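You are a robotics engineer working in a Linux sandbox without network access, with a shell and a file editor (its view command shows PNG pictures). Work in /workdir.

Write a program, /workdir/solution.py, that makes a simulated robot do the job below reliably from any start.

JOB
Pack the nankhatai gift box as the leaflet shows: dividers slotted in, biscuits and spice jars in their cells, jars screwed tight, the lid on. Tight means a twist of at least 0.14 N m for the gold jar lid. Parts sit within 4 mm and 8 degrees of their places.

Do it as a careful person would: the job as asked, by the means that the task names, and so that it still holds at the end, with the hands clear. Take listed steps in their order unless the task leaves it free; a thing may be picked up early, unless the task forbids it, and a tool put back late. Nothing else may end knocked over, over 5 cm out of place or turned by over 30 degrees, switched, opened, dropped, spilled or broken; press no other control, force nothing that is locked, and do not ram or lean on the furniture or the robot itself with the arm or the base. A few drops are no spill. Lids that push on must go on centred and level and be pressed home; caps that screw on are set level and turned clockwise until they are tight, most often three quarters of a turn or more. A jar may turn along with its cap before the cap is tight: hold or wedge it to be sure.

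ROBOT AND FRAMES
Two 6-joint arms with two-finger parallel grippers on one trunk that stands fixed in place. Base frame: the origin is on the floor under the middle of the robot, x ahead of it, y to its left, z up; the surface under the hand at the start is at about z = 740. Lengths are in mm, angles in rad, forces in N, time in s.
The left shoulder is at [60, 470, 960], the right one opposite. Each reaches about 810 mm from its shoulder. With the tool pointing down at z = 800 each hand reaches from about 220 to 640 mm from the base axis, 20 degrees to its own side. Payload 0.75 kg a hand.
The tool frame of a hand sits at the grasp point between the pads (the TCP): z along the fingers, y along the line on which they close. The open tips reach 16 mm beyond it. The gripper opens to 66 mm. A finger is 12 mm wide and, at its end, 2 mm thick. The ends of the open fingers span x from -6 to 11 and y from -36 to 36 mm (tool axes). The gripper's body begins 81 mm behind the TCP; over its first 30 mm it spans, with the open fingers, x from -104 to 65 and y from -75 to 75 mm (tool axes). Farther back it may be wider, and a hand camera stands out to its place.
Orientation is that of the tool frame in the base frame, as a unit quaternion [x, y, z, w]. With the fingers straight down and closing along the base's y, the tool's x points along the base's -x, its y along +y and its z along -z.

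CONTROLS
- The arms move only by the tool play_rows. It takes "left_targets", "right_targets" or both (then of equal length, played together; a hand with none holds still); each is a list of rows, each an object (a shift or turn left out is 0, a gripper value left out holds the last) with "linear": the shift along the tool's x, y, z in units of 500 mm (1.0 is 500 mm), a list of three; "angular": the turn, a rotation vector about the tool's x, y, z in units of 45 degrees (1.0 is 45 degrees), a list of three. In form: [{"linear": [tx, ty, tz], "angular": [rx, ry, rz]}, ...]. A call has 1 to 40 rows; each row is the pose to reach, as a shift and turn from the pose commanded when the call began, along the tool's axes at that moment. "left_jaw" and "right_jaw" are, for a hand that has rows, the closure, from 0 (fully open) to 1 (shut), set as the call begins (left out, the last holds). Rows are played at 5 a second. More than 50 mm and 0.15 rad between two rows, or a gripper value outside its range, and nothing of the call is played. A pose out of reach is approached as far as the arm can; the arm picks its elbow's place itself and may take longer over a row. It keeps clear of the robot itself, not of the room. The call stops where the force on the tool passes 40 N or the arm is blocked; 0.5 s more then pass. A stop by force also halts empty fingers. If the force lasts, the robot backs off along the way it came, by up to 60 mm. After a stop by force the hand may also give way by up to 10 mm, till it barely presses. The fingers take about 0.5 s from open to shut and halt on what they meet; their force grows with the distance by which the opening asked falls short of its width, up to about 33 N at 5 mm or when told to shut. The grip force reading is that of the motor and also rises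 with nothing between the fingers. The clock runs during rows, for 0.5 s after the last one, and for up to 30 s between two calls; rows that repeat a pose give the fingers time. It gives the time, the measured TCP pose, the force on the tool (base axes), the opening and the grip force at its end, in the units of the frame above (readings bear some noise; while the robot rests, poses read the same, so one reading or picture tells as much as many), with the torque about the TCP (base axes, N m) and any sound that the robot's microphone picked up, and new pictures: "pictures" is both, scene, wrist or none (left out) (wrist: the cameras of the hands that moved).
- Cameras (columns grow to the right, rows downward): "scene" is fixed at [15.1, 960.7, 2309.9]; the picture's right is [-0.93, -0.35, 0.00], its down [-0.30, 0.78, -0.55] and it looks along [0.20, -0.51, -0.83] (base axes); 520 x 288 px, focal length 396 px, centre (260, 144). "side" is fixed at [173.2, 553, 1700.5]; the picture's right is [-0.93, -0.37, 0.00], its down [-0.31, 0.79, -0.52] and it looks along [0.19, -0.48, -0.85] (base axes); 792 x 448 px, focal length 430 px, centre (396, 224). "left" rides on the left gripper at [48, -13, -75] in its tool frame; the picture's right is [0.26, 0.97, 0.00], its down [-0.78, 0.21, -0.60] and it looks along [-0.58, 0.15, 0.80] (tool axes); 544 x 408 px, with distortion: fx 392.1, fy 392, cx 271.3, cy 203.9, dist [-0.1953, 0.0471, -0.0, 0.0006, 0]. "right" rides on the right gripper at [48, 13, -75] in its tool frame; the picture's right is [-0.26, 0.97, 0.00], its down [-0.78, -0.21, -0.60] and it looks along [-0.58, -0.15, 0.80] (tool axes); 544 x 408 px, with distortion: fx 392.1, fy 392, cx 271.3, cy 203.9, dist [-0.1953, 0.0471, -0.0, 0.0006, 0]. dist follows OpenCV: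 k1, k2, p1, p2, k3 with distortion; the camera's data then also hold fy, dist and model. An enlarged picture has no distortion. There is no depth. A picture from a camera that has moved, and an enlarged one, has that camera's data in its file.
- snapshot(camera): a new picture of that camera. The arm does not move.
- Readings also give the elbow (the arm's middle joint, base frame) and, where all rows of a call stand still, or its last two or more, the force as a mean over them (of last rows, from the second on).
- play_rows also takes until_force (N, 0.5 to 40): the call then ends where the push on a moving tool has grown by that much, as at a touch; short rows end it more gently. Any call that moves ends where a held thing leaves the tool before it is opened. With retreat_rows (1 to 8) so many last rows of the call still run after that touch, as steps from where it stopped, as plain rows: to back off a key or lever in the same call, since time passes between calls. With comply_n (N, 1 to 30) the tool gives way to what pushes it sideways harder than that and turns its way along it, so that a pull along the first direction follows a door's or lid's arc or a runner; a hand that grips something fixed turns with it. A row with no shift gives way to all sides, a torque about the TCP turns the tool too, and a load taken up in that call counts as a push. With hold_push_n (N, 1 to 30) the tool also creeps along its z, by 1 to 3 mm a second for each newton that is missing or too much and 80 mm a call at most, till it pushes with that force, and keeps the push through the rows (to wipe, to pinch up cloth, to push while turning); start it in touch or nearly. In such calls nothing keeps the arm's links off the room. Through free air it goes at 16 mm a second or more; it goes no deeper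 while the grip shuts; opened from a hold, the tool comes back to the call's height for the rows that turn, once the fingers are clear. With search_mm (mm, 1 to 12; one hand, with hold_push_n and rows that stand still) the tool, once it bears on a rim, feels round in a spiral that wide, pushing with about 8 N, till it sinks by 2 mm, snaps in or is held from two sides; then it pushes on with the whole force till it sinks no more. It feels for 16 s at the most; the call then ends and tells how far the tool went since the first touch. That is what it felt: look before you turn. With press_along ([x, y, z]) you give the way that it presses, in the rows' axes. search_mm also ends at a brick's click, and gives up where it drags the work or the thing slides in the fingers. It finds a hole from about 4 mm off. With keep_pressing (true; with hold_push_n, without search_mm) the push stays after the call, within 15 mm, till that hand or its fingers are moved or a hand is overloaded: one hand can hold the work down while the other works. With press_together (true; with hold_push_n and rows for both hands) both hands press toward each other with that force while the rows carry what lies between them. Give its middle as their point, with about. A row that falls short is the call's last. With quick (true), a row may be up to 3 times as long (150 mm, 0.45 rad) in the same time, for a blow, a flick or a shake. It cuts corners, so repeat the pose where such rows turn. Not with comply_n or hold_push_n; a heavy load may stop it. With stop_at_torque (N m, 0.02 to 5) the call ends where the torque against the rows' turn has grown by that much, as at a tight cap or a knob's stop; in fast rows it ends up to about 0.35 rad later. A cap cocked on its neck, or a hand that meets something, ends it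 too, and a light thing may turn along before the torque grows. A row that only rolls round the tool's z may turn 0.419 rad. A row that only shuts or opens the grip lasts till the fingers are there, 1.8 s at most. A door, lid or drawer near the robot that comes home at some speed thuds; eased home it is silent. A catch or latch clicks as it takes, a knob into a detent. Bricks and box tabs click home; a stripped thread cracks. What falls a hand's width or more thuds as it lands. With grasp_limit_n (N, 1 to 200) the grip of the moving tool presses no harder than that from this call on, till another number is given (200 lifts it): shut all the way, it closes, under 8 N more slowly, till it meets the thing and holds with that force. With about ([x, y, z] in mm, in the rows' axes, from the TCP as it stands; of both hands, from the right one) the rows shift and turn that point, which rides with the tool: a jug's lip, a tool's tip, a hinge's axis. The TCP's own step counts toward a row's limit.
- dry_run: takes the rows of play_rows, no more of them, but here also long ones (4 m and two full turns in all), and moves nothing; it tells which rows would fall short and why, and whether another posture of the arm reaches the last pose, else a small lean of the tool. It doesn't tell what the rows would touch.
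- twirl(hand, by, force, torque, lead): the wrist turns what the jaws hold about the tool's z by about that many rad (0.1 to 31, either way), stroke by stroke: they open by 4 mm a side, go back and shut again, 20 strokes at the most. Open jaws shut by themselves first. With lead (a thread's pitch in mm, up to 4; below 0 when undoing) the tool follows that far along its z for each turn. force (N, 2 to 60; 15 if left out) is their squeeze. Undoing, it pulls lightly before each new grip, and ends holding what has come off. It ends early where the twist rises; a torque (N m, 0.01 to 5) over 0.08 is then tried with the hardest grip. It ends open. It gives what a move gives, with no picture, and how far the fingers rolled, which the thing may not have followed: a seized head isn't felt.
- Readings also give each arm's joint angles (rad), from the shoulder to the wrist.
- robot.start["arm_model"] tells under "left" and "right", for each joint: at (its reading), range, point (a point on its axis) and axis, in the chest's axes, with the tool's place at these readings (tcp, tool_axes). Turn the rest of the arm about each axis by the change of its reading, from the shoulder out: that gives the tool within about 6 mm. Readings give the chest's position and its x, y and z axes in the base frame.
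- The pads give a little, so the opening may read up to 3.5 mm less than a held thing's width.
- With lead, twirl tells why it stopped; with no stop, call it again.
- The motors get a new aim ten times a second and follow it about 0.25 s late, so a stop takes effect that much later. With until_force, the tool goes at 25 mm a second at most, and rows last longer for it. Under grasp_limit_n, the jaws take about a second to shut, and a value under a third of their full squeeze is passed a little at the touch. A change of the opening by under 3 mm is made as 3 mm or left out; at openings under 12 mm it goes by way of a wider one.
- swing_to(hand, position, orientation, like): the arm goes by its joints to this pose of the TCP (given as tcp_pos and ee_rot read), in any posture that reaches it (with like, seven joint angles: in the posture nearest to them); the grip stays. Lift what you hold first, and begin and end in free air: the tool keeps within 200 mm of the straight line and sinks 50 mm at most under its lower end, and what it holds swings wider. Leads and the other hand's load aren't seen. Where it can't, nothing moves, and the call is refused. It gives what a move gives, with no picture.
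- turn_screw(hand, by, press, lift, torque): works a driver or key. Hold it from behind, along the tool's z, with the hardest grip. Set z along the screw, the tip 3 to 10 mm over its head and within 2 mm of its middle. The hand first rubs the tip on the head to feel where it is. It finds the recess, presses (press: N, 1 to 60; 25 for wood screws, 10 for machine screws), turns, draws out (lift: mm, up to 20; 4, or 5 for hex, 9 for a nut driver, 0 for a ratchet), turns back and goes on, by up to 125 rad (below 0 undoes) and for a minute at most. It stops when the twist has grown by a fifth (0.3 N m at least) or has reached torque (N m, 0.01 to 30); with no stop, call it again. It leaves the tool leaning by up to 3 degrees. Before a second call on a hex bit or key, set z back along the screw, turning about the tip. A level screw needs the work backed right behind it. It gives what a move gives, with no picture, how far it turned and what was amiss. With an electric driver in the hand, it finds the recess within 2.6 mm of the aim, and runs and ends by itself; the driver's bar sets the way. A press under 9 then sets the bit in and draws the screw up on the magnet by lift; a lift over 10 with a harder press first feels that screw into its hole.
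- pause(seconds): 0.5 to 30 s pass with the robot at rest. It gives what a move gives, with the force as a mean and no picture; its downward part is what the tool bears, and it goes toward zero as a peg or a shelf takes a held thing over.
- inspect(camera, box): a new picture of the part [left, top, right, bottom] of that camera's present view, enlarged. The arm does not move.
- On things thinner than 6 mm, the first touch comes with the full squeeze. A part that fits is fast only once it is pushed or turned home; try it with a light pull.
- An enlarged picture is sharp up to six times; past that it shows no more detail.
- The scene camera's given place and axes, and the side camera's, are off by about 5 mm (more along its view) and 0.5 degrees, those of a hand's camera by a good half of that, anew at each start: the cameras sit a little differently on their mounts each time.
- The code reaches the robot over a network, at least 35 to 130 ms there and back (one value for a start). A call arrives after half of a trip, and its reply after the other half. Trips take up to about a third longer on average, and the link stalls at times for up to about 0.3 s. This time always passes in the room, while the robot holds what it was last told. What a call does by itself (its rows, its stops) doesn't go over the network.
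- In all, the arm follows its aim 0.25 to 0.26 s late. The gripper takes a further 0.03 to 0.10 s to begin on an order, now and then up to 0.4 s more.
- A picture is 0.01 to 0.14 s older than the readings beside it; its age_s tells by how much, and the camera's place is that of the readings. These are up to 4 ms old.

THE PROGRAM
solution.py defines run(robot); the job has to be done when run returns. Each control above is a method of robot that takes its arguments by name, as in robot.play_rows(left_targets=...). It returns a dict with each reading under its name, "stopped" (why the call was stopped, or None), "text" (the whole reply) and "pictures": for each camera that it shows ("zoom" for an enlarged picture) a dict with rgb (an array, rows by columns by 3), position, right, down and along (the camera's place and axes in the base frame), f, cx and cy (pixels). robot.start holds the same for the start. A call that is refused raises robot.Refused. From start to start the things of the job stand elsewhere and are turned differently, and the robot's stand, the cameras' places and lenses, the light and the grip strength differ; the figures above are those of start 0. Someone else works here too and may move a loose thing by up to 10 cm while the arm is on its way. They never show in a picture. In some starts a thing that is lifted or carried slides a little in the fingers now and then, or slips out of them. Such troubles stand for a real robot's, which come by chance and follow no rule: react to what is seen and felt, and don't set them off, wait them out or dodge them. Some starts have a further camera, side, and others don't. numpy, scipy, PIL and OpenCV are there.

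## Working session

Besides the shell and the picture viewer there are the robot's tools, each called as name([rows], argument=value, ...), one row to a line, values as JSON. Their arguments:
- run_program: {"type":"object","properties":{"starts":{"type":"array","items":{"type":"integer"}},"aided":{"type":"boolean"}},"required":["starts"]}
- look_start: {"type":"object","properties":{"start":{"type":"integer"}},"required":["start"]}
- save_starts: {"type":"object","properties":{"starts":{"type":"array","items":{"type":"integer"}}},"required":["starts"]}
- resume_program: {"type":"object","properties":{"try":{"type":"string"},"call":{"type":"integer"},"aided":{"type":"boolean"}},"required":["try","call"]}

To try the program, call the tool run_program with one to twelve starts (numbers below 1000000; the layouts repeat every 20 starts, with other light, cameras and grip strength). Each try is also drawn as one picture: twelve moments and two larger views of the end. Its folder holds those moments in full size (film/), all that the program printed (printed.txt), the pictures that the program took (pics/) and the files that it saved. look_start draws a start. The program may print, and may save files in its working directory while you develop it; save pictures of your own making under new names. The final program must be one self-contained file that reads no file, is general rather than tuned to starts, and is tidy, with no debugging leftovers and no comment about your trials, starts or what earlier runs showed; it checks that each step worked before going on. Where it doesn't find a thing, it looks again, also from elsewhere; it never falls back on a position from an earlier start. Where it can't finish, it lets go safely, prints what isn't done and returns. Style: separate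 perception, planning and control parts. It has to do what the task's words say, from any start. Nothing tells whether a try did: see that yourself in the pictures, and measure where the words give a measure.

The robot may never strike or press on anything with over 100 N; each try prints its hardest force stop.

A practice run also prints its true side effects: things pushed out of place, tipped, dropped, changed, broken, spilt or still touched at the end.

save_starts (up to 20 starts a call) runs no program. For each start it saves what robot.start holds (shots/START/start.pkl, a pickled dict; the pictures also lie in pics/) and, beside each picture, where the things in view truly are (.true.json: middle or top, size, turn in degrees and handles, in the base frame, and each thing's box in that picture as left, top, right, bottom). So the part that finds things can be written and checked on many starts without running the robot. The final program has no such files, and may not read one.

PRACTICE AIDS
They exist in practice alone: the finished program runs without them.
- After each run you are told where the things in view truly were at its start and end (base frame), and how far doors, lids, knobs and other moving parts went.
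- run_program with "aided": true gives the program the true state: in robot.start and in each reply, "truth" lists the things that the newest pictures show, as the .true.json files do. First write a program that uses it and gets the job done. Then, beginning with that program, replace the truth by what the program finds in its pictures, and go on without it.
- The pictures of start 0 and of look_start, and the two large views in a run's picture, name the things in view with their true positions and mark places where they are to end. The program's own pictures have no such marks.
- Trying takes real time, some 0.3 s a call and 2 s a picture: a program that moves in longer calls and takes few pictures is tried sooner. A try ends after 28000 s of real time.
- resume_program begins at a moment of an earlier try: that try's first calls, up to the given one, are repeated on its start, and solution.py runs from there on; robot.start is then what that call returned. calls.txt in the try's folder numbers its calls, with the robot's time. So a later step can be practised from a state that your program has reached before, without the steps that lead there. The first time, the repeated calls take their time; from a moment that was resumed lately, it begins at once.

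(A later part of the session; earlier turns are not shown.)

View /workdir/v/m1.png

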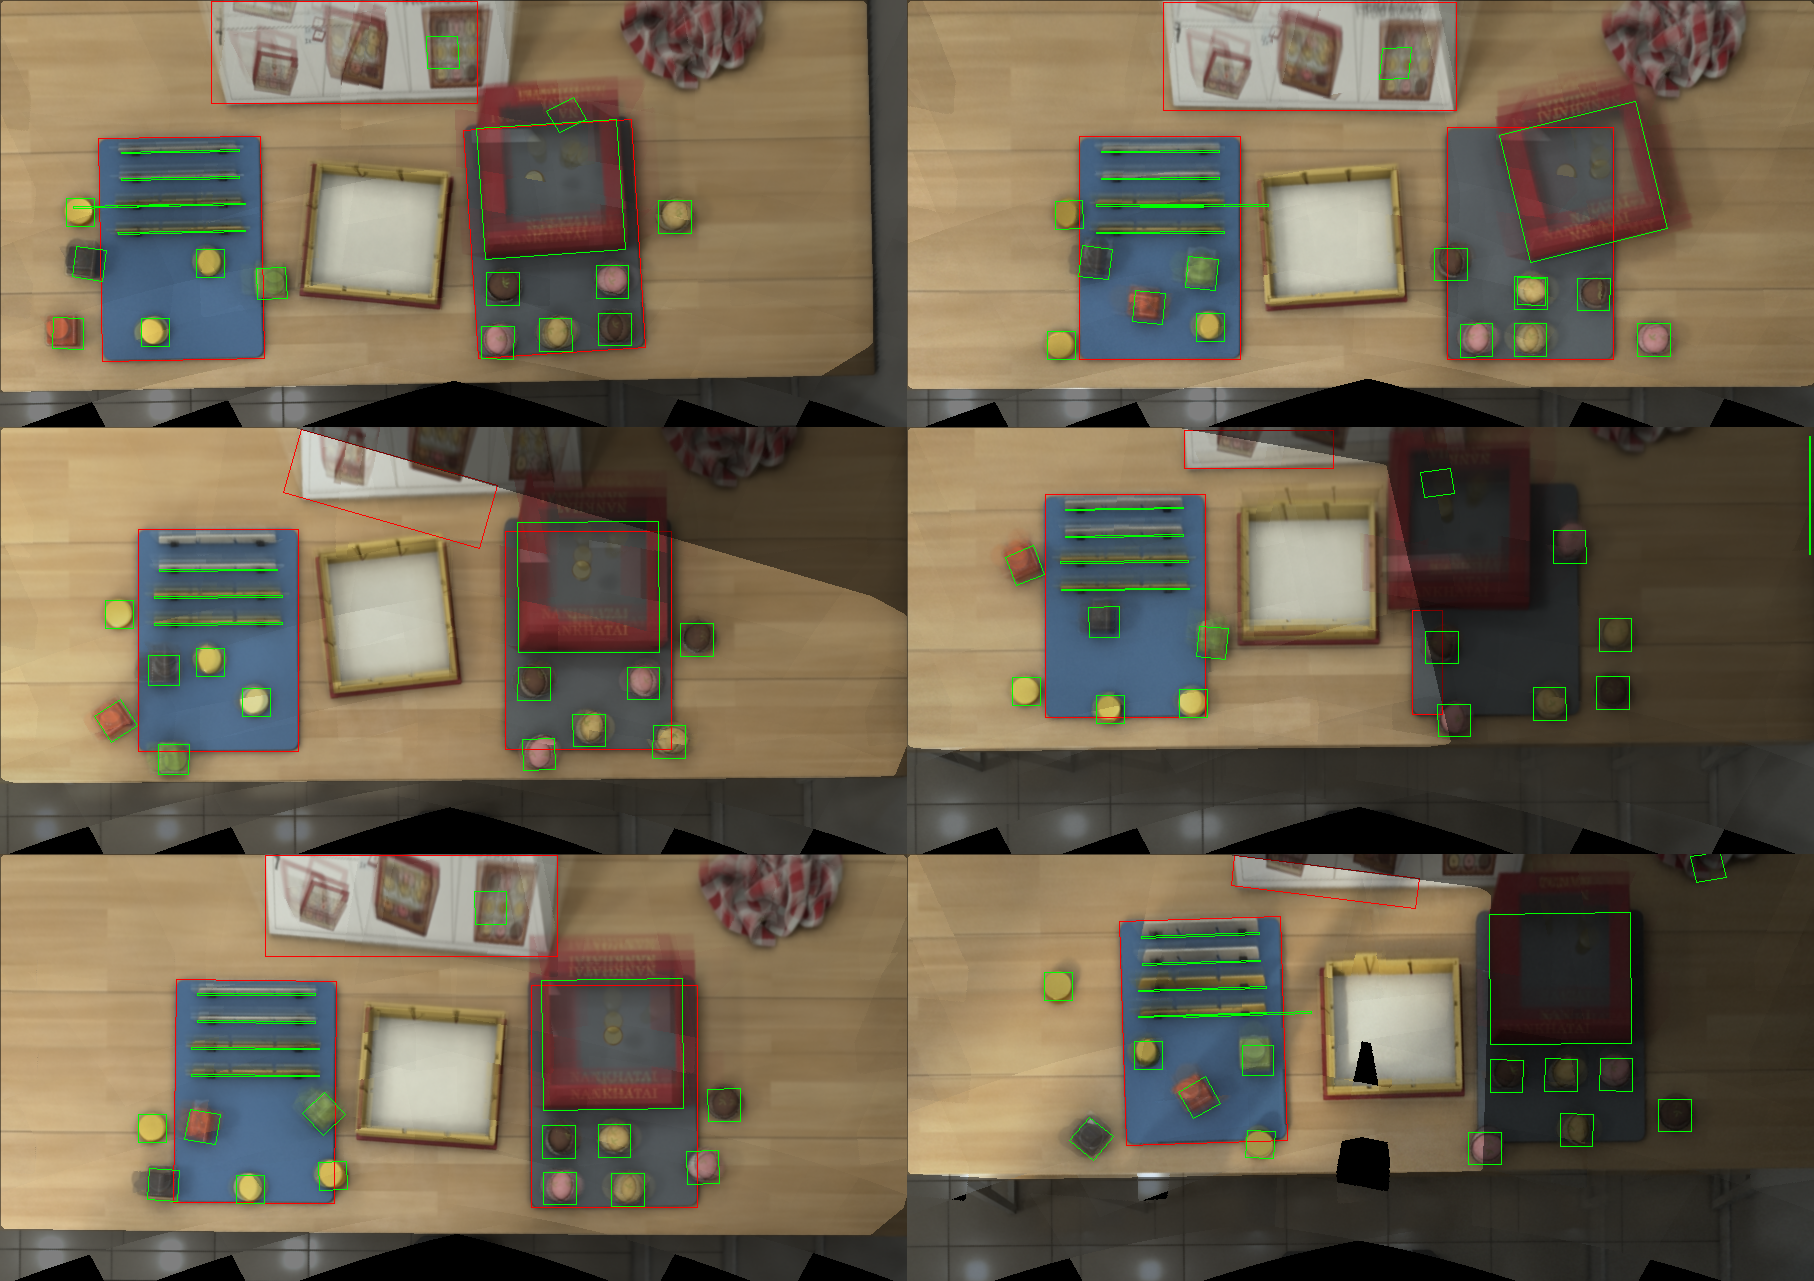

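```bash
cd /workdir; ls; ls src; wc -l src/*.py; cat src/a_geom.py
```

```text
__pycache__
build.sh
cases.pkl
crop.py
err.pkl
fit1.pkl
fit2.pkl
kin.py
kin_test.py
lib0.py
lib1.py
lib2.py
lib3.py
mont.py
pics
run.txt
runs
shots
show_truth.py
show_truth2.py
solution.py
src
start0
t1.py
t10.py
t11.py
t12.py
t13.py
t14.py
t15.py
t2.py
t20.py
t21.py
t22.py
t23.py
t24.py
t25.py
t26.py
t27.py
t28.py
t29.py
t3.py
t30.py
t31.py
t32.py
t33.py
t4.py
t5.py
t6.py
t7.py
t8.py
t9.py
truth_all.pkl
v
views.py
vis0.py
a_geom.py
b_vision.py
c_parts.py
d_find.py
dev.py
e_calib.py
g_arm.py
x0.py
x1.py
x2.py
x3.py
x4.py
x5.py
x6.py
x7.py
x8.py
y1.py
y2.py
y3.py
  139 src/a_geom.py
  201 src/b_vision.py
  249 src/c_parts.py
  163 src/d_find.py
   28 src/dev.py
   79 src/e_calib.py
  126 src/g_arm.py
   77 src/x0.py
   50 src/x1.py
   10 src/x2.py
   36 src/x3.py
   19 src/x4.py
   27 src/x5.py
   25 src/x6.py
   23 src/x7.py
   45 src/x8.py
   51 src/y1.py
   63 src/y2.py
   13 src/y3.py
 1424 total
"""Packs the nankhatai gift box in the order of its leaflet.

The hands calibrate themselves on the box, find the parts with their cameras,
and look at every part before, while and after they carry it.
Lengths are in mm; a pose is a 4 x 4 matrix in the base frame.
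"""
import itertools
from dataclasses import dataclass, field

import cv2
import numpy as np
from scipy import ndimage
from scipy.optimize import least_squares
from scipy.spatial import ConvexHull
from scipy.spatial.transform import Rotation

# =============================================================================
# Geometry
# =============================================================================

DEG = np.pi / 180
EX, EY, EZ = np.eye(3)


def turn(rotvec):
    return Rotation.from_rotvec(rotvec).as_matrix()


def rotvec(matrix):
    return Rotation.from_matrix(matrix[:3, :3]).as_rotvec()


def rot_y(a):
    c, s = np.cos(a), np.sin(a)
    return np.array([[c, 0, s], [0, 1, 0], [-s, 0, c]])


def rot_z(a):
    c, s = np.cos(a), np.sin(a)
    return np.array([[c, -s, 0], [s, c, 0], [0, 0, 1]])


def pose(position=(0, 0, 0), rotation=np.eye(3)):
    out = np.eye(4)
    out[:3, :3], out[:3, 3] = rotation, position
    return out


def flat_pose(x, y, z, yaw=0.0):
    return pose((x, y, z), rot_z(yaw))


def inverse(a):
    return pose(-a[:3, :3].T @ a[:3, 3], a[:3, :3].T)


def apply(a, points):
    return np.asarray(points, float) @ a[:3, :3].T + a[:3, 3]


def shifted(a, shift):
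    return pose(a[:3, 3] + shift, a[:3, :3])


def nudged(a, step):
    """The pose shifted by step[:3] and turned about its own origin by step[3:] (base axes)."""
    return pose(a[:3, 3] + step[:3], turn(step[3:]) @ a[:3, :3])


def difference(a, b):
    """The step that nudges b to a."""
    return np.r_[a[:3, 3] - b[:3, 3], rotvec(a[:3, :3] @ b[:3, :3].T)]


def yaw_of(a):
    return np.arctan2(a[1, 0] - a[0, 1], a[0, 0] + a[1, 1])


def tilt_of(a):
    return np.arccos(min(1.0, abs(a[2, 2])))


def wrapped(angle, period=2 * np.pi):
    return (angle + period / 2) % period - period / 2


def norm(v):
    return np.linalg.norm(v, axis=-1)


def unit(v):
    return v / np.maximum(norm(v), 1e-9)[..., None]


def orthonormal(matrix):
    u, _, v = np.linalg.svd(matrix)
    return u @ v


TOOL_DOWN = rot_y(np.pi)


class Kinematics:
    """Closed-form kinematics of one arm, with the lengths of robot.start["arm_model"]."""

    def __init__(self, start, side):
        model = start["arm_model"][side]
        self.joints = [i for i, axis in enumerate(model["axis"]) if np.any(axis)]
        points = np.array(model["point"])[self.joints] + start["chest position"]
        self.limits = np.array(model["range"])[self.joints]
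        self.sense = np.sign(model["axis"][0][2])
        self.shoulder = points[1]
        upper = points[2] - points[1]
        self.upper = norm(upper)
        self.crank = np.arctan2(norm(upper[:2]) * np.sign(upper[:2] @ (points[4] - points[1])[:2]),
                                upper[2]) - model["at"][1]
        self.fore = norm(points[4] - points[2])
        self.hand = norm(np.add(model["tcp"], start["chest position"]) - points[4])

    def forward(self, q):
        swing = rot_z(self.sense * q[0])
        fore = swing @ rot_y(q[1] + q[2])
        tool = fore @ rot_z(self.sense * q[3]) @ rot_y(q[4]) @ rot_z(self.sense * q[5])
        upper = swing @ rot_y(q[1] + self.crank)
        return pose(self.shoulder + self.upper * upper[:, 2] + self.fore * fore[:, 2]
                    + self.hand * tool[:, 2], tool)

    def inverse(self, tool):
        """Joint angles with the elbow up and the wrist bent down; past its reach the arm is stretched."""
        wrist = tool[:3, 3] - self.hand * tool[:3, 2] - self.shoulder
        heading, out, reach = np.arctan2(wrist[1], wrist[0]), norm(wrist[:2]), norm(wrist)
        bend = np.arccos(np.clip((reach ** 2 - self.upper ** 2 - self.fore ** 2)
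                                 / (2 * self.upper * self.fore), -1, 1))
        upper = np.arctan2(out, wrist[2]) - np.arctan2(self.fore * np.sin(bend),
                                                       self.upper + self.fore * np.cos(bend))
        m = (rot_z(heading) @ rot_y(upper + bend)).T @ tool[:3, :3]
        return np.array([self.sense * heading, upper - self.crank, bend + self.crank,
                         self.sense * np.arctan2(m[1, 2], m[0, 2]), np.arccos(np.clip(m[2, 2], -1, 1)),
                         self.sense * np.arctan2(m[2, 1], -m[2, 0])])
```

```bash
cd /workdir; cat src/b_vision.py
```

```text
# =============================================================================
# Perception: pictures and the fitting of outlines to them
# =============================================================================

def tones(rgb):
    """Redness, yellowness and brightness as logarithms: their steps don't depend on the light."""
    log = np.log(np.asarray(rgb, np.float32) + 4)
    return np.stack([log[..., 0] - log[..., 1], log[..., 1] - log[..., 2], log.mean(-1)], -1)


def sample(image, pixels):
    grid = pixels.reshape(len(pixels), -1, 2).astype(np.float32)
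    out = cv2.remap(image, grid, None, cv2.INTER_LINEAR, borderMode=cv2.BORDER_REPLICATE)
    return out.reshape(pixels.shape[:-1] + image.shape[2:])


class Picture:
    """A picture with the true pose of its camera and a mask of what the fingers hide."""

    def __init__(self, shot, camera, cast=np.zeros(3, np.float32)):
        self.camera = camera
        self.rgb = shot["rgb"].astype(np.float32)
        self.tones = tones(cv2.GaussianBlur(self.rgb, (0, 0), 0.7)) - cast
        self.size = np.array(self.rgb.shape[1::-1])
        self.focal = np.array([shot["f"], shot.get("fy", shot["f"])])
        self.centre = np.array([shot["cx"], shot["cy"]]) - 0.5
        self.dist = np.array(shot.get("dist", np.zeros(5)))
        self.hidden = np.zeros(self.rgb.shape[:2], np.uint8)

    def project(self, points):
        local = (np.asarray(points, float) - self.camera[:3, 3]) @ self.camera[:3, :3]
        flat = local[..., :2] / np.maximum(local[..., 2:], 1.0)
        x, y = flat[..., 0], flat[..., 1]
        k1, k2, p1, p2, k3 = self.dist
        r2 = np.minimum(x * x + y * y, 1.5)
        gain = 1 + r2 * (k1 + r2 * (k2 + r2 * k3))
        bent = np.stack([x * gain + 2 * p1 * x * y + p2 * (r2 + 2 * x * x),
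                         y * gain + 2 * p2 * x * y + p1 * (r2 + 2 * y * y)], -1)
        return bent * self.focal + self.centre

    def shows(self, pixels, margin=3):
        inside = np.all((pixels > margin) & (pixels < self.size - 1 - margin), -1)
        index = np.clip(pixels, 0, self.size - 1).astype(int)
        return inside & (self.hidden[index[..., 1], index[..., 0]] == 0)

    def hide(self, points, margin=3):
        """Masks the convex body with these corners."""
        hull = cv2.convexHull(np.clip(self.project(points), -4000, 4000).astype(np.int32))
        cv2.fillConvexPoly(self.hidden, hull, 1)
        cv2.polylines(self.hidden, [hull], True, 1, 2 * margin)


ANY = np.zeros(3)
RADIAL = np.array([rot_z(angle)[:, 0] for angle in np.arange(48) * np.pi / 24])


class Outline:
    """Points on a part's visible edges, in its own frame.

    Each has the edge's direction, the way across it and the step in tones that is
    expected that way (zero where any step will do).
    """

    def __init__(self):
        self.rows = []

    def add(self, points, along, across, step):
        self.rows.append(np.stack(np.broadcast_arrays(points, along, across, step), 1).astype(float))

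    def line(self, a, b, across, step, spacing=6.0):
        a, b = np.asarray(a, float), np.asarray(b, float)
        count = max(2, int(round(norm(b - a) / spacing)))
        self.add(a + np.outer((np.arange(count) + 0.5) / count, b - a), unit(b - a), across, step)

    def ring(self, radius, height, step, keep=slice(None)):
        """A level circle; keep picks some of its points."""
        self.add(radius * RADIAL[keep] + height * EZ, np.cross(EZ, RADIAL[keep]), RADIAL[keep], step)

    def contour(self, eye, core, first, second, rounding):
        """What stands out against the background of a rounded edge between two square faces."""
        core, first, second = np.broadcast_arrays(core, first, second)
        along = np.cross(first, second)
        normal = unit(np.cross(along, core - eye))
        a, b = (normal * first).sum(1), (normal * second).sum(1)
        keep = a * b > 0
        normal = (normal * np.sign(a)[:, None])[keep]
        self.add(core[keep] + rounding * normal, along[keep], normal, ANY)

    def arrays(self, part_pose):
        rows = np.concatenate(self.rows)
        rotation = part_pose[:3, :3].T
        return apply(part_pose, rows[:, 0]), rows[:, 1] @ rotation, rows[:, 2] @ rotation, rows[:, 3]


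@dataclass
class Block:
    """A cuboid, with rounded upright edges, that stands for a thing in checks of sight and clearance."""
    pose: np.ndarray
    half: np.ndarray
    rounding: float = 0.0

    def cuts(self, eye, points):
        """Which lines of sight from the eye to the points pass through the block."""
        local = inverse(self.pose)
        start = apply(local, eye)
        way = apply(local, points) - start
        way = np.where(abs(way) < 1e-6, 1e-6, way)
        a, b = (-self.half - start) / way, (self.half - start) / way
        enter, leave = np.minimum(a, b).max(1), np.maximum(a, b).min(1)
        return (enter < leave) & (leave > 0) & (enter < 1 - 1.0 / norm(way))

    def aside(self, points):
        """How far the points lie beside the block, whatever their height; below 0 within it."""
        flat = abs((points - self.pose[:3, 3]) @ self.pose[:3, :2]) - self.half[:2] + self.rounding
        return norm(np.maximum(flat, 0)) + np.minimum(flat.max(-1), 0) - self.rounding

    def distance(self, points):
        side, above = self.aside(points), abs((points - self.pose[:3, 3]) @ self.pose[:3, 2]) - self.half[2]
        return np.hypot(np.maximum(side, 0), np.maximum(above, 0)) + np.minimum(np.maximum(side, above), 0)


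def find_edges(picture, pixels, normals, steps, reach):
    """Distance along each normal to the best edge within reach pixels, and whether there is one."""
    offsets = np.arange(-reach - 3, reach + 3.01, 0.5)
    sideways = np.stack([normals[:, 1], -normals[:, 0]], 1)
    grid = (pixels[:, None, None] + offsets[None, :, None, None] * normals[:, None, None]
            + np.array([-1, 0, 1])[None, None, :, None] * sideways[:, None, None])
    profile = sample(picture.tones, grid).mean(2)
    change = profile[:, 6:] - profile[:, :-6]
    size = (steps ** 2).sum(1)[:, None]
    strength = np.where(size > 0, (change * steps[:, None]).sum(2) / np.maximum(size, 1e-6),
                        norm(change * [3.5, 3.5, 2.5]))[:, 3:-3]
    near = offsets[6:-6]
    peak = strength >= ndimage.maximum_filter1d(strength, 5, axis=1)
    best = (np.minimum(strength, 1.2) * peak * (1 - 0.4 * (near / (reach + 1)) ** 2)).argmax(1)
    rows = np.arange(len(pixels))
    colours = sample(picture.rgb, grid).mean(2)[rows[:, None], best[:, None] + np.arange(1, 12)]
    span = colours[:, -1] - colours[:, 0]
    mix = ((colours - colours[:, :1]) * span[:, None]).sum(2) / ((span ** 2).sum(1)[:, None] + 1e-6)
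    distance = near[best] + 2.75 - 0.5 * np.clip(mix, 0, 1).sum(1)
    found = (strength[rows, best] > 0.3) & picture.shows(pixels + distance[:, None] * normals, 2)
    return distance, found


@dataclass
class Fit:
    """A part's fitted pose, the information behind it and how much of its outline matched."""
    pose: np.ndarray
    information: np.ndarray
    matched: int
    seen: int

    @property
    def share(self):
        return self.matched / max(self.seen, 1)

    @property
    def merit(self):
        return self.matched * self.share

    def good(self, share, count):
        return self.share >= share and self.matched >= count


def edge_equations(picture, outline, part_pose, reach, blocks):
    """Linear equations, in pixels, for the nudge that lays the outline on the picture's edges."""
    eye = picture.camera[:3, 3]
    points, along, across, steps = outline(apply(inverse(part_pose), eye)).arrays(part_pose)
    pixels = picture.project(points)
    seen = picture.shows(pixels)
    for block in blocks:
        seen &= ~block.cuts(eye, points)
    if not seen.any():
        return np.zeros((0, 6)), np.zeros(0), 0
    points, along, across, steps, pixels = (a[seen] for a in (points, along, across, steps, pixels))
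    slope = (picture.project(points[:, None] + 0.1 * np.eye(3)) - pixels[:, None]) * 10
    tangent = unit(np.einsum("ni,nij->nj", along, slope))
    normals = np.stack([-tangent[:, 1], tangent[:, 0]], 1)
    normals *= np.where(np.einsum("ni,nij,nj->n", across, slope, normals) < 0, -1, 1)[:, None]
    distance, found = find_edges(picture, pixels, normals, steps, reach)
    gain = np.einsum("nij,nj->ni", slope, normals)
    return np.hstack([gain, np.cross(points - part_pose[:3, 3], gain)])[found], distance[found], len(points)


def fit_outline(pictures, outline, guess, spread, reaches=(10, 6, 3, 2), blocks=(), start=None, slack=1.2):
    """Fits a part's pose to pictures. spread (mm, rad) says how far it may be from the guess."""
    prior = np.diag(1 / np.asarray(spread, float) ** 2) if np.ndim(spread) == 1 else np.linalg.inv(spread)
    current = guess if start is None else start
    for reach in reaches:
        parts = [edge_equations(p, outline, current, reach, blocks) for p in pictures]
        gain, distance = np.vstack([p[0] for p in parts]), np.concatenate([p[1] for p in parts])
        off, step = difference(current, guess), np.zeros(6)
        for scale in np.geomspace(reach, max(0.5, reach / 6), 6):
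            weight = 1 / (1 + ((distance - gain @ step) / scale) ** 2) / max(1.0, scale ** 2)
            information = (gain.T * weight) @ gain
            step = np.linalg.solve(information + prior, (gain.T * weight) @ distance - prior @ off)
        current = nudged(current, step)
    matched = int((abs(distance - gain @ step) < slack).sum())
    return Fit(current, information, matched, sum(p[2] for p in parts))
```

```bash
cd /workdir; cat src/c_parts.py src/d_find.py
```

```text
# =============================================================================
# Perception: the shapes of the parts (each part's origin is the middle of its foot)
# =============================================================================

TABLE = 740.0
BOX_FOOT = np.array([106.0, 98.5])      # half sizes; x is the box's long way
BOX_OUTER = np.array([100.5, 93.0])
BOX_INNER = np.array([92.5, 85.0])
BOX_FLOOR, BOX_RIM = 6.3, 27.0
GROOVE_AT = np.array([31.25, 28.75])
GROOVE_HALF = 1.65

GOLD, WOOD, WHITE, RED = np.array([[0.13, 0.69, 0], [0.24, 0.37, 0], [0, 0.09, 0], [1.3, -0.1, 0]])
DARKER = np.array([0, 0, -0.35])


def walls():
    """For each side of a rectangle: its axis, its outward normal and its direction."""
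    return [(axis, sign * np.eye(3)[axis], np.eye(3)[1 - axis]) for axis in (0, 1) for sign in (1, -1)]


def box_outline(eye):
    out = Outline()
    for axis, normal, along in walls():
        inner, outer, foot, groove = BOX_INNER[axis], BOX_OUTER[axis], BOX_FOOT[axis], GROOVE_AT[1 - axis]
        side = eye @ normal

        def edge(offset, height, a, b, across, step):
            base = offset * normal + height * EZ
            out.line(base + a * along, base + b * along, across, step)

        end = BOX_INNER[1 - axis] - 3
        for a, b in ((-end, -groove - 5), (5 - groove, groove - 5), (groove + 5, end)):
            edge(inner, BOX_FLOOR if side < inner else BOX_RIM, a, b, -normal, WHITE - GOLD)
            if side < inner - 25:
                edge(inner, BOX_RIM, a, b, -normal - EZ, DARKER)
        end = BOX_OUTER[1 - axis] - 2
        covered = (outer - side) * (BOX_RIM - BOX_FLOOR) / max(eye[2] - BOX_RIM, 1.0)
        if side > outer:
            edge(outer, BOX_FLOOR, -end, end, normal, RED - GOLD)
        elif covered < foot - outer - 2:
            edge(outer, BOX_RIM, -end, end, normal, RED - GOLD)
        elif covered > foot - outer + 1:
            edge(outer, BOX_RIM, -end, end, normal, WOOD - GOLD)
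        if side > outer + 25:
            edge(outer, BOX_RIM, -end, end, normal - EZ, DARKER)
        if side < inner - 25:
            for at, lip in itertools.product((-groove, groove), (-1, 1)):
                base = inner * normal + (at + lip * GROOVE_HALF) * along
                out.line(base + (BOX_FLOOR + 2) * EZ, base + (BOX_RIM - 4) * EZ, -lip * along, DARKER, 2.5)
    return out


DIVIDER_HALF, DIVIDER_TOP = 1.25, 21.0


def divider_outline(eye, length, notch_at, notches_up):
    out = Outline()
    side, end = np.sign(eye[1]) * EY, length / 2
    near, far, top = side * DIVIDER_HALF, -side * DIVIDER_HALF, DIVIDER_TOP * EZ
    for a, b in ((4 - end, -notch_at - 4), (4 - notch_at, notch_at - 4), (notch_at + 4, end - 4)):
        out.line(a * EX + far + top, b * EX + far + top, EZ - side, ANY)
        out.line(a * EX + near + top, b * EX + near + top, side - EZ, DARKER)
        out.line(a * EX + near, b * EX + near, side - EZ, ANY)
    for sign in (-1, 1):
        base = sign * end * EX + (far if sign * eye[0] > end else near)
        out.line(base + 4 * EZ, base + 17 * EZ, sign * EX, ANY, 1.5)
        for lip in (-1, 1):
            base = (sign * notch_at + lip * GROOVE_HALF) * EX + near + (12 if notches_up else 4) * EZ
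            out.line(base, base + 5 * EZ, -lip * EX, ANY, 1.5)
    return out


JAR_HALF, JAR_SHOULDER, JAR_TOP, JAR_DISC = 23.0, 30.0, 44.0, 14.5
FILL_HALF, FILL_FOOT, FILL_TOP, FILL_ROUNDING = 20.5, 3.0, 28.0, 2.5


def jar_outline(eye):
    out = Outline()
    out.ring(JAR_DISC, JAR_TOP, ANY)
    half, low, high = FILL_HALF - FILL_ROUNDING, FILL_FOOT + FILL_ROUNDING, FILL_TOP - FILL_ROUNDING
    for normal in RADIAL[::12]:
        along = np.cross(EZ, normal)
        edge = half * normal + np.outer(np.arange(-15, 16, 3), along)
        top = edge + high * EZ
        behind_neck = norm((top + (eye - top) * (JAR_TOP - 2 - high) / (eye[2] - high))[:, :2]) < JAR_DISC + 1
        out.contour(eye, top[~behind_neck], normal, EZ, FILL_ROUNDING)
        out.contour(eye, edge + low * EZ, normal, -EZ, FILL_ROUNDING)
        if norm(eye[:2]) > 0.4 * eye[2]:
            corner = half * (normal + along) + np.outer(np.linspace(low + 1, high - 1, 5), EZ)
            out.contour(eye, corner, normal, along, FILL_ROUNDING)
    return out


CAP_RADIUS, CAP_FACE, CAP_TOP = 21.0, 20.1, 12.0


def cap_outline(eye):
    out = Outline()
    near = RADIAL @ eye > CAP_RADIUS + 0.2 * eye[2]
    out.ring(CAP_FACE, CAP_TOP, ANY, ~near)
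    out.ring(CAP_FACE, CAP_TOP, DARKER, near)
    out.ring(CAP_RADIUS, 0.3, ANY, near)
    return out


CASE_RADIUS, CASE_INSIDE, CASE_FOOT, CASE_RIM, BISCUIT_TOP = 24.5, 23.4, 21.2, 20.7, 33.0
DOME, DOME_MIDDLE = np.array([21.8, 21.8, 14.0]), 20.0 * EZ


def biscuit_outline(eye):
    """The biscuit's dome, the rim of its paper case beyond a dark gap, and the case's foot."""
    out = Outline()
    sight = (eye - DOME_MIDDLE) / DOME
    axis, near = unit(sight), 1 / norm(sight)
    first = unit(np.cross(axis, EX + 0.1 * EY))
    radial = RADIAL[:, :2] @ [first, np.cross(axis, first)]
    points = (near * axis + np.sqrt(1 - near ** 2) * radial) * DOME + DOME_MIDDLE
    at_rim = norm((points + (eye - points) * ((CASE_RIM - points[:, 2:]) / (eye[2] - points[:, 2:])))[:, :2])
    for keep, step in ((at_rim < CASE_INSIDE - 0.5, DARKER),
                       ((at_rim > CASE_INSIDE + 1.5) & (points[:, 2] > CASE_RIM), ANY)):
        out.add(points[keep], unit(np.cross(axis, radial) * DOME)[keep], unit(radial / DOME)[keep], step)
    rim = (CASE_INSIDE * RADIAL + CASE_RIM * EZ - DOME_MIDDLE) / DOME
    way = unit(sight - rim)
    nearest = np.maximum(-(rim * way).sum(1), 0)[:, None]
    out.ring(CASE_INSIDE, CASE_RIM, -DARKER, norm(rim + nearest * way) > 1.04)
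    out.ring(CASE_FOOT, 0, ANY, RADIAL @ eye > CASE_FOOT + 0.35 * eye[2])
    return out


LID_HALF, LID_WINDOW, LID_TOP = np.array([105.5, 98.0]), np.array([79.5, 72.0]), 55.0
KNOB_RADIUS, KNOB_TOP = 12.0, 76.0
REDDER = np.array([0.9, -0.1, 0])


def lid_outline(eye):
    out = Outline()
    for axis, normal, along in walls():
        def edge(offset, height, end, across, step):
            base = offset * normal + height * EZ
            out.line(base - end * along, base + end * along, across, step)

        outer, end = LID_HALF[axis], LID_HALF[1 - axis] - 4
        if eye @ normal > outer:
            edge(outer, 0, end, normal - EZ, -REDDER)
        else:
            edge(outer, LID_TOP, end, normal, -REDDER)
        if eye @ normal > outer + 25:
            edge(outer, LID_TOP, end, normal - EZ, DARKER)
        if eye @ normal > -LID_WINDOW[axis]:
            edge(LID_WINDOW[axis], LID_TOP, LID_WINDOW[1 - axis] - 4, normal, REDDER)
    out.ring(KNOB_RADIUS - 2, KNOB_TOP, ANY, slice(0, None, 2))
    return out


def finger_corners(gap, sign):
    """Corners of one finger, a wedge that widens from its tip, in the tool frame."""
    levels = ((16, -3, 9, 2), (-50, -29, 29, 28), (-70, -22, 22, 24))
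    return np.array([[x, sign * (gap / 2 + y), z] for z, back, front, thick in levels
                     for x in (back, front) for y in (0, thick)])


@dataclass(eq=False)
class Shape:
    outline: callable
    solids: list    # (half sizes, foot, top, rounding) of the blocks that it fills
    middle: float   # the height at which its colour is seen
    turns: int      # how many ways round it looks the same

    @property
    def round(self):
        return self.turns > 4

    def blocks(self, at):
        return [Block(at @ pose((0, 0, (foot + top) / 2)), np.r_[half, (top - foot) / 2], rounding)
                for half, foot, top, rounding in self.solids]


def disc(radius, foot, top):
    return (radius, radius), foot, top, radius


def divider_shape(length, notch_at, notches_up):
    return Shape(lambda eye: divider_outline(eye, length, notch_at, notches_up),
                 [((length / 2, DIVIDER_HALF), 0, DIVIDER_TOP, 0)], 14, 2)


LONG, SHORT = divider_shape(192, GROOVE_AT[0], True), divider_shape(177, GROOVE_AT[1], False)
JAR = Shape(jar_outline, [((JAR_HALF, JAR_HALF), 0, JAR_SHOULDER, 3), disc(18, JAR_SHOULDER, JAR_TOP)], 35, 4)
CAP = Shape(cap_outline, [disc(CAP_RADIUS, 0, CAP_TOP)], CAP_TOP, 24)
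BISCUIT = Shape(biscuit_outline, [disc(CASE_RADIUS, 0, 24), disc(17, 24, BISCUIT_TOP)], 24, 24)
LID = Shape(lid_outline, [(LID_HALF, 0, LID_TOP, 0), disc(KNOB_RADIUS, LID_TOP, KNOB_TOP)], LID_TOP, 2)


def box_blocks(box):
    thickness = BOX_OUTER - BOX_INNER
    blocks = [Block(box @ pose(BOX_FLOOR / 2 * EZ), np.r_[BOX_FOOT, BOX_FLOOR / 2])]
    for axis, normal, along in walls():
        half = abs(normal) * thickness[axis] / 2 + along * BOX_OUTER[1 - axis] + BOX_RIM / 2 * EZ
        blocks.append(Block(box @ pose(normal * (BOX_OUTER[axis] - thickness[axis] / 2) + BOX_RIM / 2 * EZ), half))
    return blocks


@dataclass(eq=False)
class Colour:
    tones: list     # one or more looks
    spread: tuple

    def likeness(self, values):
        return np.exp(-0.5 * np.min([(((values - look) / self.spread) ** 2).sum(-1) for look in self.tones], 0))


@dataclass(eq=False)
class Kind:
    name: str
    shape: Shape
    colour: Colour


LONG_DIVIDER = Kind("long divider", LONG, Colour([(0.13, 0.65, -0.7)], (0.15, 0.3, 0.8)))
SHORT_DIVIDER = Kind("short divider", SHORT, Colour([(0, 0.05, -0.5)], (0.12, 0.13, 0.8)))
SAFFRON = Kind("saffron jar", JAR, Colour([(0.6, 0.42, -0.62)], (0.16, 0.16, 0.5)))
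PISTACHIO = Kind("pistachio jar", JAR, Colour([(-0.18, 0.56, -0.58)], (0.1, 0.2, 0.5)))
CLOVE = Kind("clove jar", JAR, Colour([(0.05, 0.04, -1.02)], (0.06, 0.09, 0.4)))
JAR_CAP = Kind("jar lid", CAP, Colour([(0.14, 0.74, -0.38), (0.06, 0.58, -0.1), (0, 0.38, 0.08)], (0.06, 0.12, 0.3)))
COCOA = Kind("cocoa biscuit", BISCUIT, Colour([(0.27, 0.21, -1.22)], (0.07, 0.1, 0.35)))
ROSE = Kind("rose biscuit", BISCUIT, Colour([(0.31, 0.02, -0.42)], (0.07, 0.08, 0.35)))
CARDAMOM = Kind("cardamom biscuit", BISCUIT, Colour([(0.13, 0.47, -0.45)], (0.045, 0.08, 0.3)))
BOX_LID = Kind("box lid", LID, Colour([(1.1, -0.1, -1.2)], (0.5, 0.3, 0.8)))

MAT = 8.0
TABLE_TOP = Colour([(0.15, 0.31, -0.25)], (0.06, 0.07, 0.4))
MATS = Colour([(-0.31, -0.26, -0.65)], (0.13, 0.14, 0.5)), Colour([(-0.06, -0.02, -0.88)], (0.045, 0.06, 0.3))
PAPER = Colour([(0, 0.05, -0.1)], (0.06, 0.08, 0.3))


@dataclass(eq=False)
class Thing:
    kind: Kind
    pose: np.ndarray

    @property
    def middle(self):
        return apply(self.pose, self.kind.shape.middle * EZ)

    def blocks(self):
        return self.kind.shape.blocks(self.pose)


# =============================================================================
# Perception: finding things on the table
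# =============================================================================

WORK_AREA = np.array([[180.0, -680.0], [820.0, 680.0]])
UPRIGHT = [8, 8, 1.5, 0.003, 0.003, 0.15]
LEANING = [8, 8, 5, 0.2, 0.2, 0.2]


class TopView:
    """An area seen from straight above at one height, put together from pictures."""

    def __init__(self, pictures, height, area=WORK_AREA, step=2.0):
        self.step = step
        xs, ys = (np.arange(low, high, step) for low, high in area.T)
        self.points = np.stack(np.broadcast_arrays(xs[:, None], ys[None], height), -1)
        total, weights = np.zeros(self.points.shape, np.float32), np.zeros(self.points.shape[:2], np.float32)
        for picture in pictures:
            pixels = picture.project(self.points)
            steepness = unit(picture.camera[:3, 3] - self.points)[..., 2]
            weight = (picture.shows(pixels) & (steepness > 0.45)) * steepness ** 5
            total += sample(picture.tones, pixels) * weight[..., None]
            weights += weight
        self.tones, self.seen = total / np.maximum(weights, 1e-6)[..., None], (weights > 0).astype(np.float32)

    def stencil(self, radius):
        """Offsets (x, y) of the cells of a square stencil."""
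        line = np.arange(-(radius // self.step), radius // self.step + 1) * self.step
        return np.stack(np.broadcast_arrays(line[:, None], line[None]), -1)

    def mean(self, values, mask, least=0.4):
        """The mean of the values under the mask, at each place; nan where too little is seen."""
        mask = mask.astype(np.float32) / mask.sum()
        total, seen = (cv2.filter2D(v, -1, mask, borderType=cv2.BORDER_CONSTANT)
                       for v in (values.astype(np.float32) * self.seen, self.seen))
        return np.where(seen > least, total / np.maximum(seen, least), np.nan)

    def peaks(self, scores, yaws, least, apart):
        """Poses at the local maxima of the scores (one map for each yaw), the best first."""
        scores = np.nan_to_num(scores, nan=-9)
        score = scores.max(0)
        top = ndimage.maximum_filter(score, int(2 * apart / self.step) + 1)
        cells = sorted(map(tuple, np.argwhere((score >= top) & (score > least))), key=lambda cell: -score[cell])
        return [flat_pose(*self.points[cell], yaws[scores[:, cell[0], cell[1]].argmax()]) for cell in cells]

    def patches(self, mask):
        """The points of each sizeable patch of the mask, the largest first."""
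        labels, count = ndimage.label(ndimage.binary_opening(mask & (self.seen > 0), iterations=2))
        sizes = np.bincount(labels.ravel())[1:] * self.step ** 2
        return [self.points[labels == index + 1] for index in np.argsort(-sizes) if sizes[index] > 1500]


def area_around(point, radius):
    return point[:2] + np.array([[-radius], [radius]])


def disc_spots(view, colour):
    """Where a disc of this colour stands out."""
    like, away = colour.likeness(view.tones), norm(view.stencil(40))
    around = np.nan_to_num(view.mean(like, (away > 29) & (away < 39), 0.1))
    return view.peaks([view.mean(like, away < 18) - around], [0.0], 0.25, 30)


def bar_spots(view, colour, length):
    """Where a thin bar of this colour stands out."""
    like, offsets, yaws, scores = colour.likeness(view.tones), view.stencil(110), np.arange(0, 180, 3) * DEG, []
    for yaw in yaws:
        along, across = np.moveaxis(abs(offsets @ rot_z(yaw)[:2, :2]), -1, 0)
        bar = (along < length / 2) & (across < 3)
        around = (along < length / 2 + 12) & (across < 22) & ((across > 14) | (along > length / 2))
        scores.append(view.mean(like, bar) - view.mean(like, around))
    return view.peaks(scores, yaws, 0.15, 18)


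def frame_spots(view, values, outer, inner):
    """Where a rectangular frame stands out in these values."""
    offsets, yaws, scores = view.stencil(norm(outer + 30)), np.arange(0, 180, 6) * DEG, []
    for yaw in yaws:
        local = abs(offsets @ rot_z(yaw)[:2, :2])
        beyond, within = (local - outer).max(-1), (local - inner).max(-1)
        frame, inside, outside = (view.mean(values, mask) for mask in (
            (beyond < 0) & (within > 0), within < -18, (beyond > 15) & (beyond < 30)))
        scores.append(frame - np.maximum(inside, outside))
    return view.peaks(scores, yaws, 0.05, 40)[:3]


def best_fit(pictures, outline, guesses, spread, reaches, blocks=()):
    fits = [fit_outline(pictures, outline, guess, spread, reaches, blocks) for guess in guesses]
    merits = [fit.merit / (1 + ((fit.pose - guess)[2, 3] / 25) ** 2) for fit, guess in zip(fits, guesses)]
    return fits[int(np.argmax(merits))] if fits else None


def search_box(pictures, spread, blocks=()):
    view = TopView(pictures, TABLE + BOX_RIM, step=2.5)
    guesses = [spot @ flat_pose(0, 0, -BOX_RIM, quarter) for quarter in (0, np.pi / 2)
               for spot in frame_spots(view, view.tones[..., 1], BOX_OUTER, BOX_INNER)]
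    return best_fit(pictures, box_outline, guesses, spread, (16, 12, 8, 5, 3, 2), blocks)


def floor_tones(picture, box):
    """The tones of the empty box's white floor."""
    grid = np.mgrid[-60:61:10, -55:56:10].reshape(2, -1).T
    pixels = picture.project(apply(box, np.c_[grid, np.full(len(grid), BOX_FLOOR)]))
    return sample(picture.tones, pixels[picture.shows(pixels)][None])[0]


def spots_of(kind, view):
    """Rough poses of the middles of things that may be of this kind."""
    if kind.shape is LID:
        return frame_spots(view, kind.colour.likeness(view.tones), LID_HALF, LID_WINDOW)
    if kind.shape in (LONG, SHORT):
        return bar_spots(view, kind.colour, 2 * kind.shape.solids[0][0][0])
    return disc_spots(view, kind.colour)


def clearest(pictures, point, count):
    """The pictures that show the surroundings of this point best."""
    around = point + 22 * RADIAL[::4]
    worth = [picture.shows(picture.project(around)).mean() ** 3 * unit(picture.camera[:3, 3] - point)[2]
             for picture in pictures]
    return [pictures[index] for index in np.argsort(worth)[::-1][:count] if worth[index] > 0.05]


def fit_resting(pictures, shape, spot, blocks=()):
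    """The pose of a thing near this spot; it stands upright or leans on the edge of something."""
    foot = pose(-shape.middle * EZ)
    if shape in (LONG, SHORT):
        guesses = [spot @ pose(across * EY) @ foot for across in (-8, -4, 0, 4, 8)]
        guesses = [shifted(guess, (TABLE + MAT - guess[2, 3]) * EZ) for guess in guesses]
        return best_fit(pictures, shape.outline, guesses, UPRIGHT, (8, 5, 3, 2), blocks)
    yaws = {JAR: (0, 30, 60), LID: (0, 90)}.get(shape, (0,))
    leans = [0 * EX] + ([] if shape is LID else list(0.28 * RADIAL[::8]))
    guesses = [nudged(spot, np.r_[0, 0, 0, lean]) @ flat_pose(0, 0, -shape.middle, yaw * DEG)
               for yaw in yaws for lean in leans]
    fit = best_fit(pictures, shape.outline, guesses, LEANING, (10, 6, 3, 2), blocks)
    if tilt_of(fit.pose) < (1.5 if shape is LID else 4.5) * DEG:
        upright = flat_pose(*apply(fit.pose, shape.middle * EZ), yaw_of(fit.pose)) @ foot
        fit = fit_outline(pictures, shape.outline, upright, UPRIGHT, (4, 2), blocks)
    return fit


def block_around(points, height):
    """The smallest block on the table that holds these points."""
    centre, size, angle = cv2.minAreaRect(points[:, :2].astype(np.float32))
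    return Block(flat_pose(*centre, TABLE + height / 2, angle * DEG), np.r_[np.add(size, 3), height] / 2)


def find_surroundings(pictures, box):
    """The table's edges (as half planes), and blocks for the mats and the leaflet."""
    view = TopView(pictures, TABLE + 3)
    wood = np.vstack(view.patches(TABLE_TOP.likeness(view.tones) > 0.3)[:1] + [box[None, :3, 3]])
    edges = ConvexHull(wood[:, :2]).equations
    free = ((view.points[..., :2] @ edges[:, :2].T + edges[:, 2]).max(-1) < 0) \
        & (box_blocks(box)[0].aside(view.points) > 5)
    blocks = []
    for colour, height in ((MATS[0], MAT), (MATS[1], MAT), (PAPER, 300)):
        patches = view.patches(free & (colour.likeness(view.tones) > 0.3))
        if patches:
            near = [patch for patch in patches if norm(patch.mean(0) - patches[0].mean(0)) < 250]
            blocks.append(block_around(np.vstack(near), height))
    return edges, blocks
```

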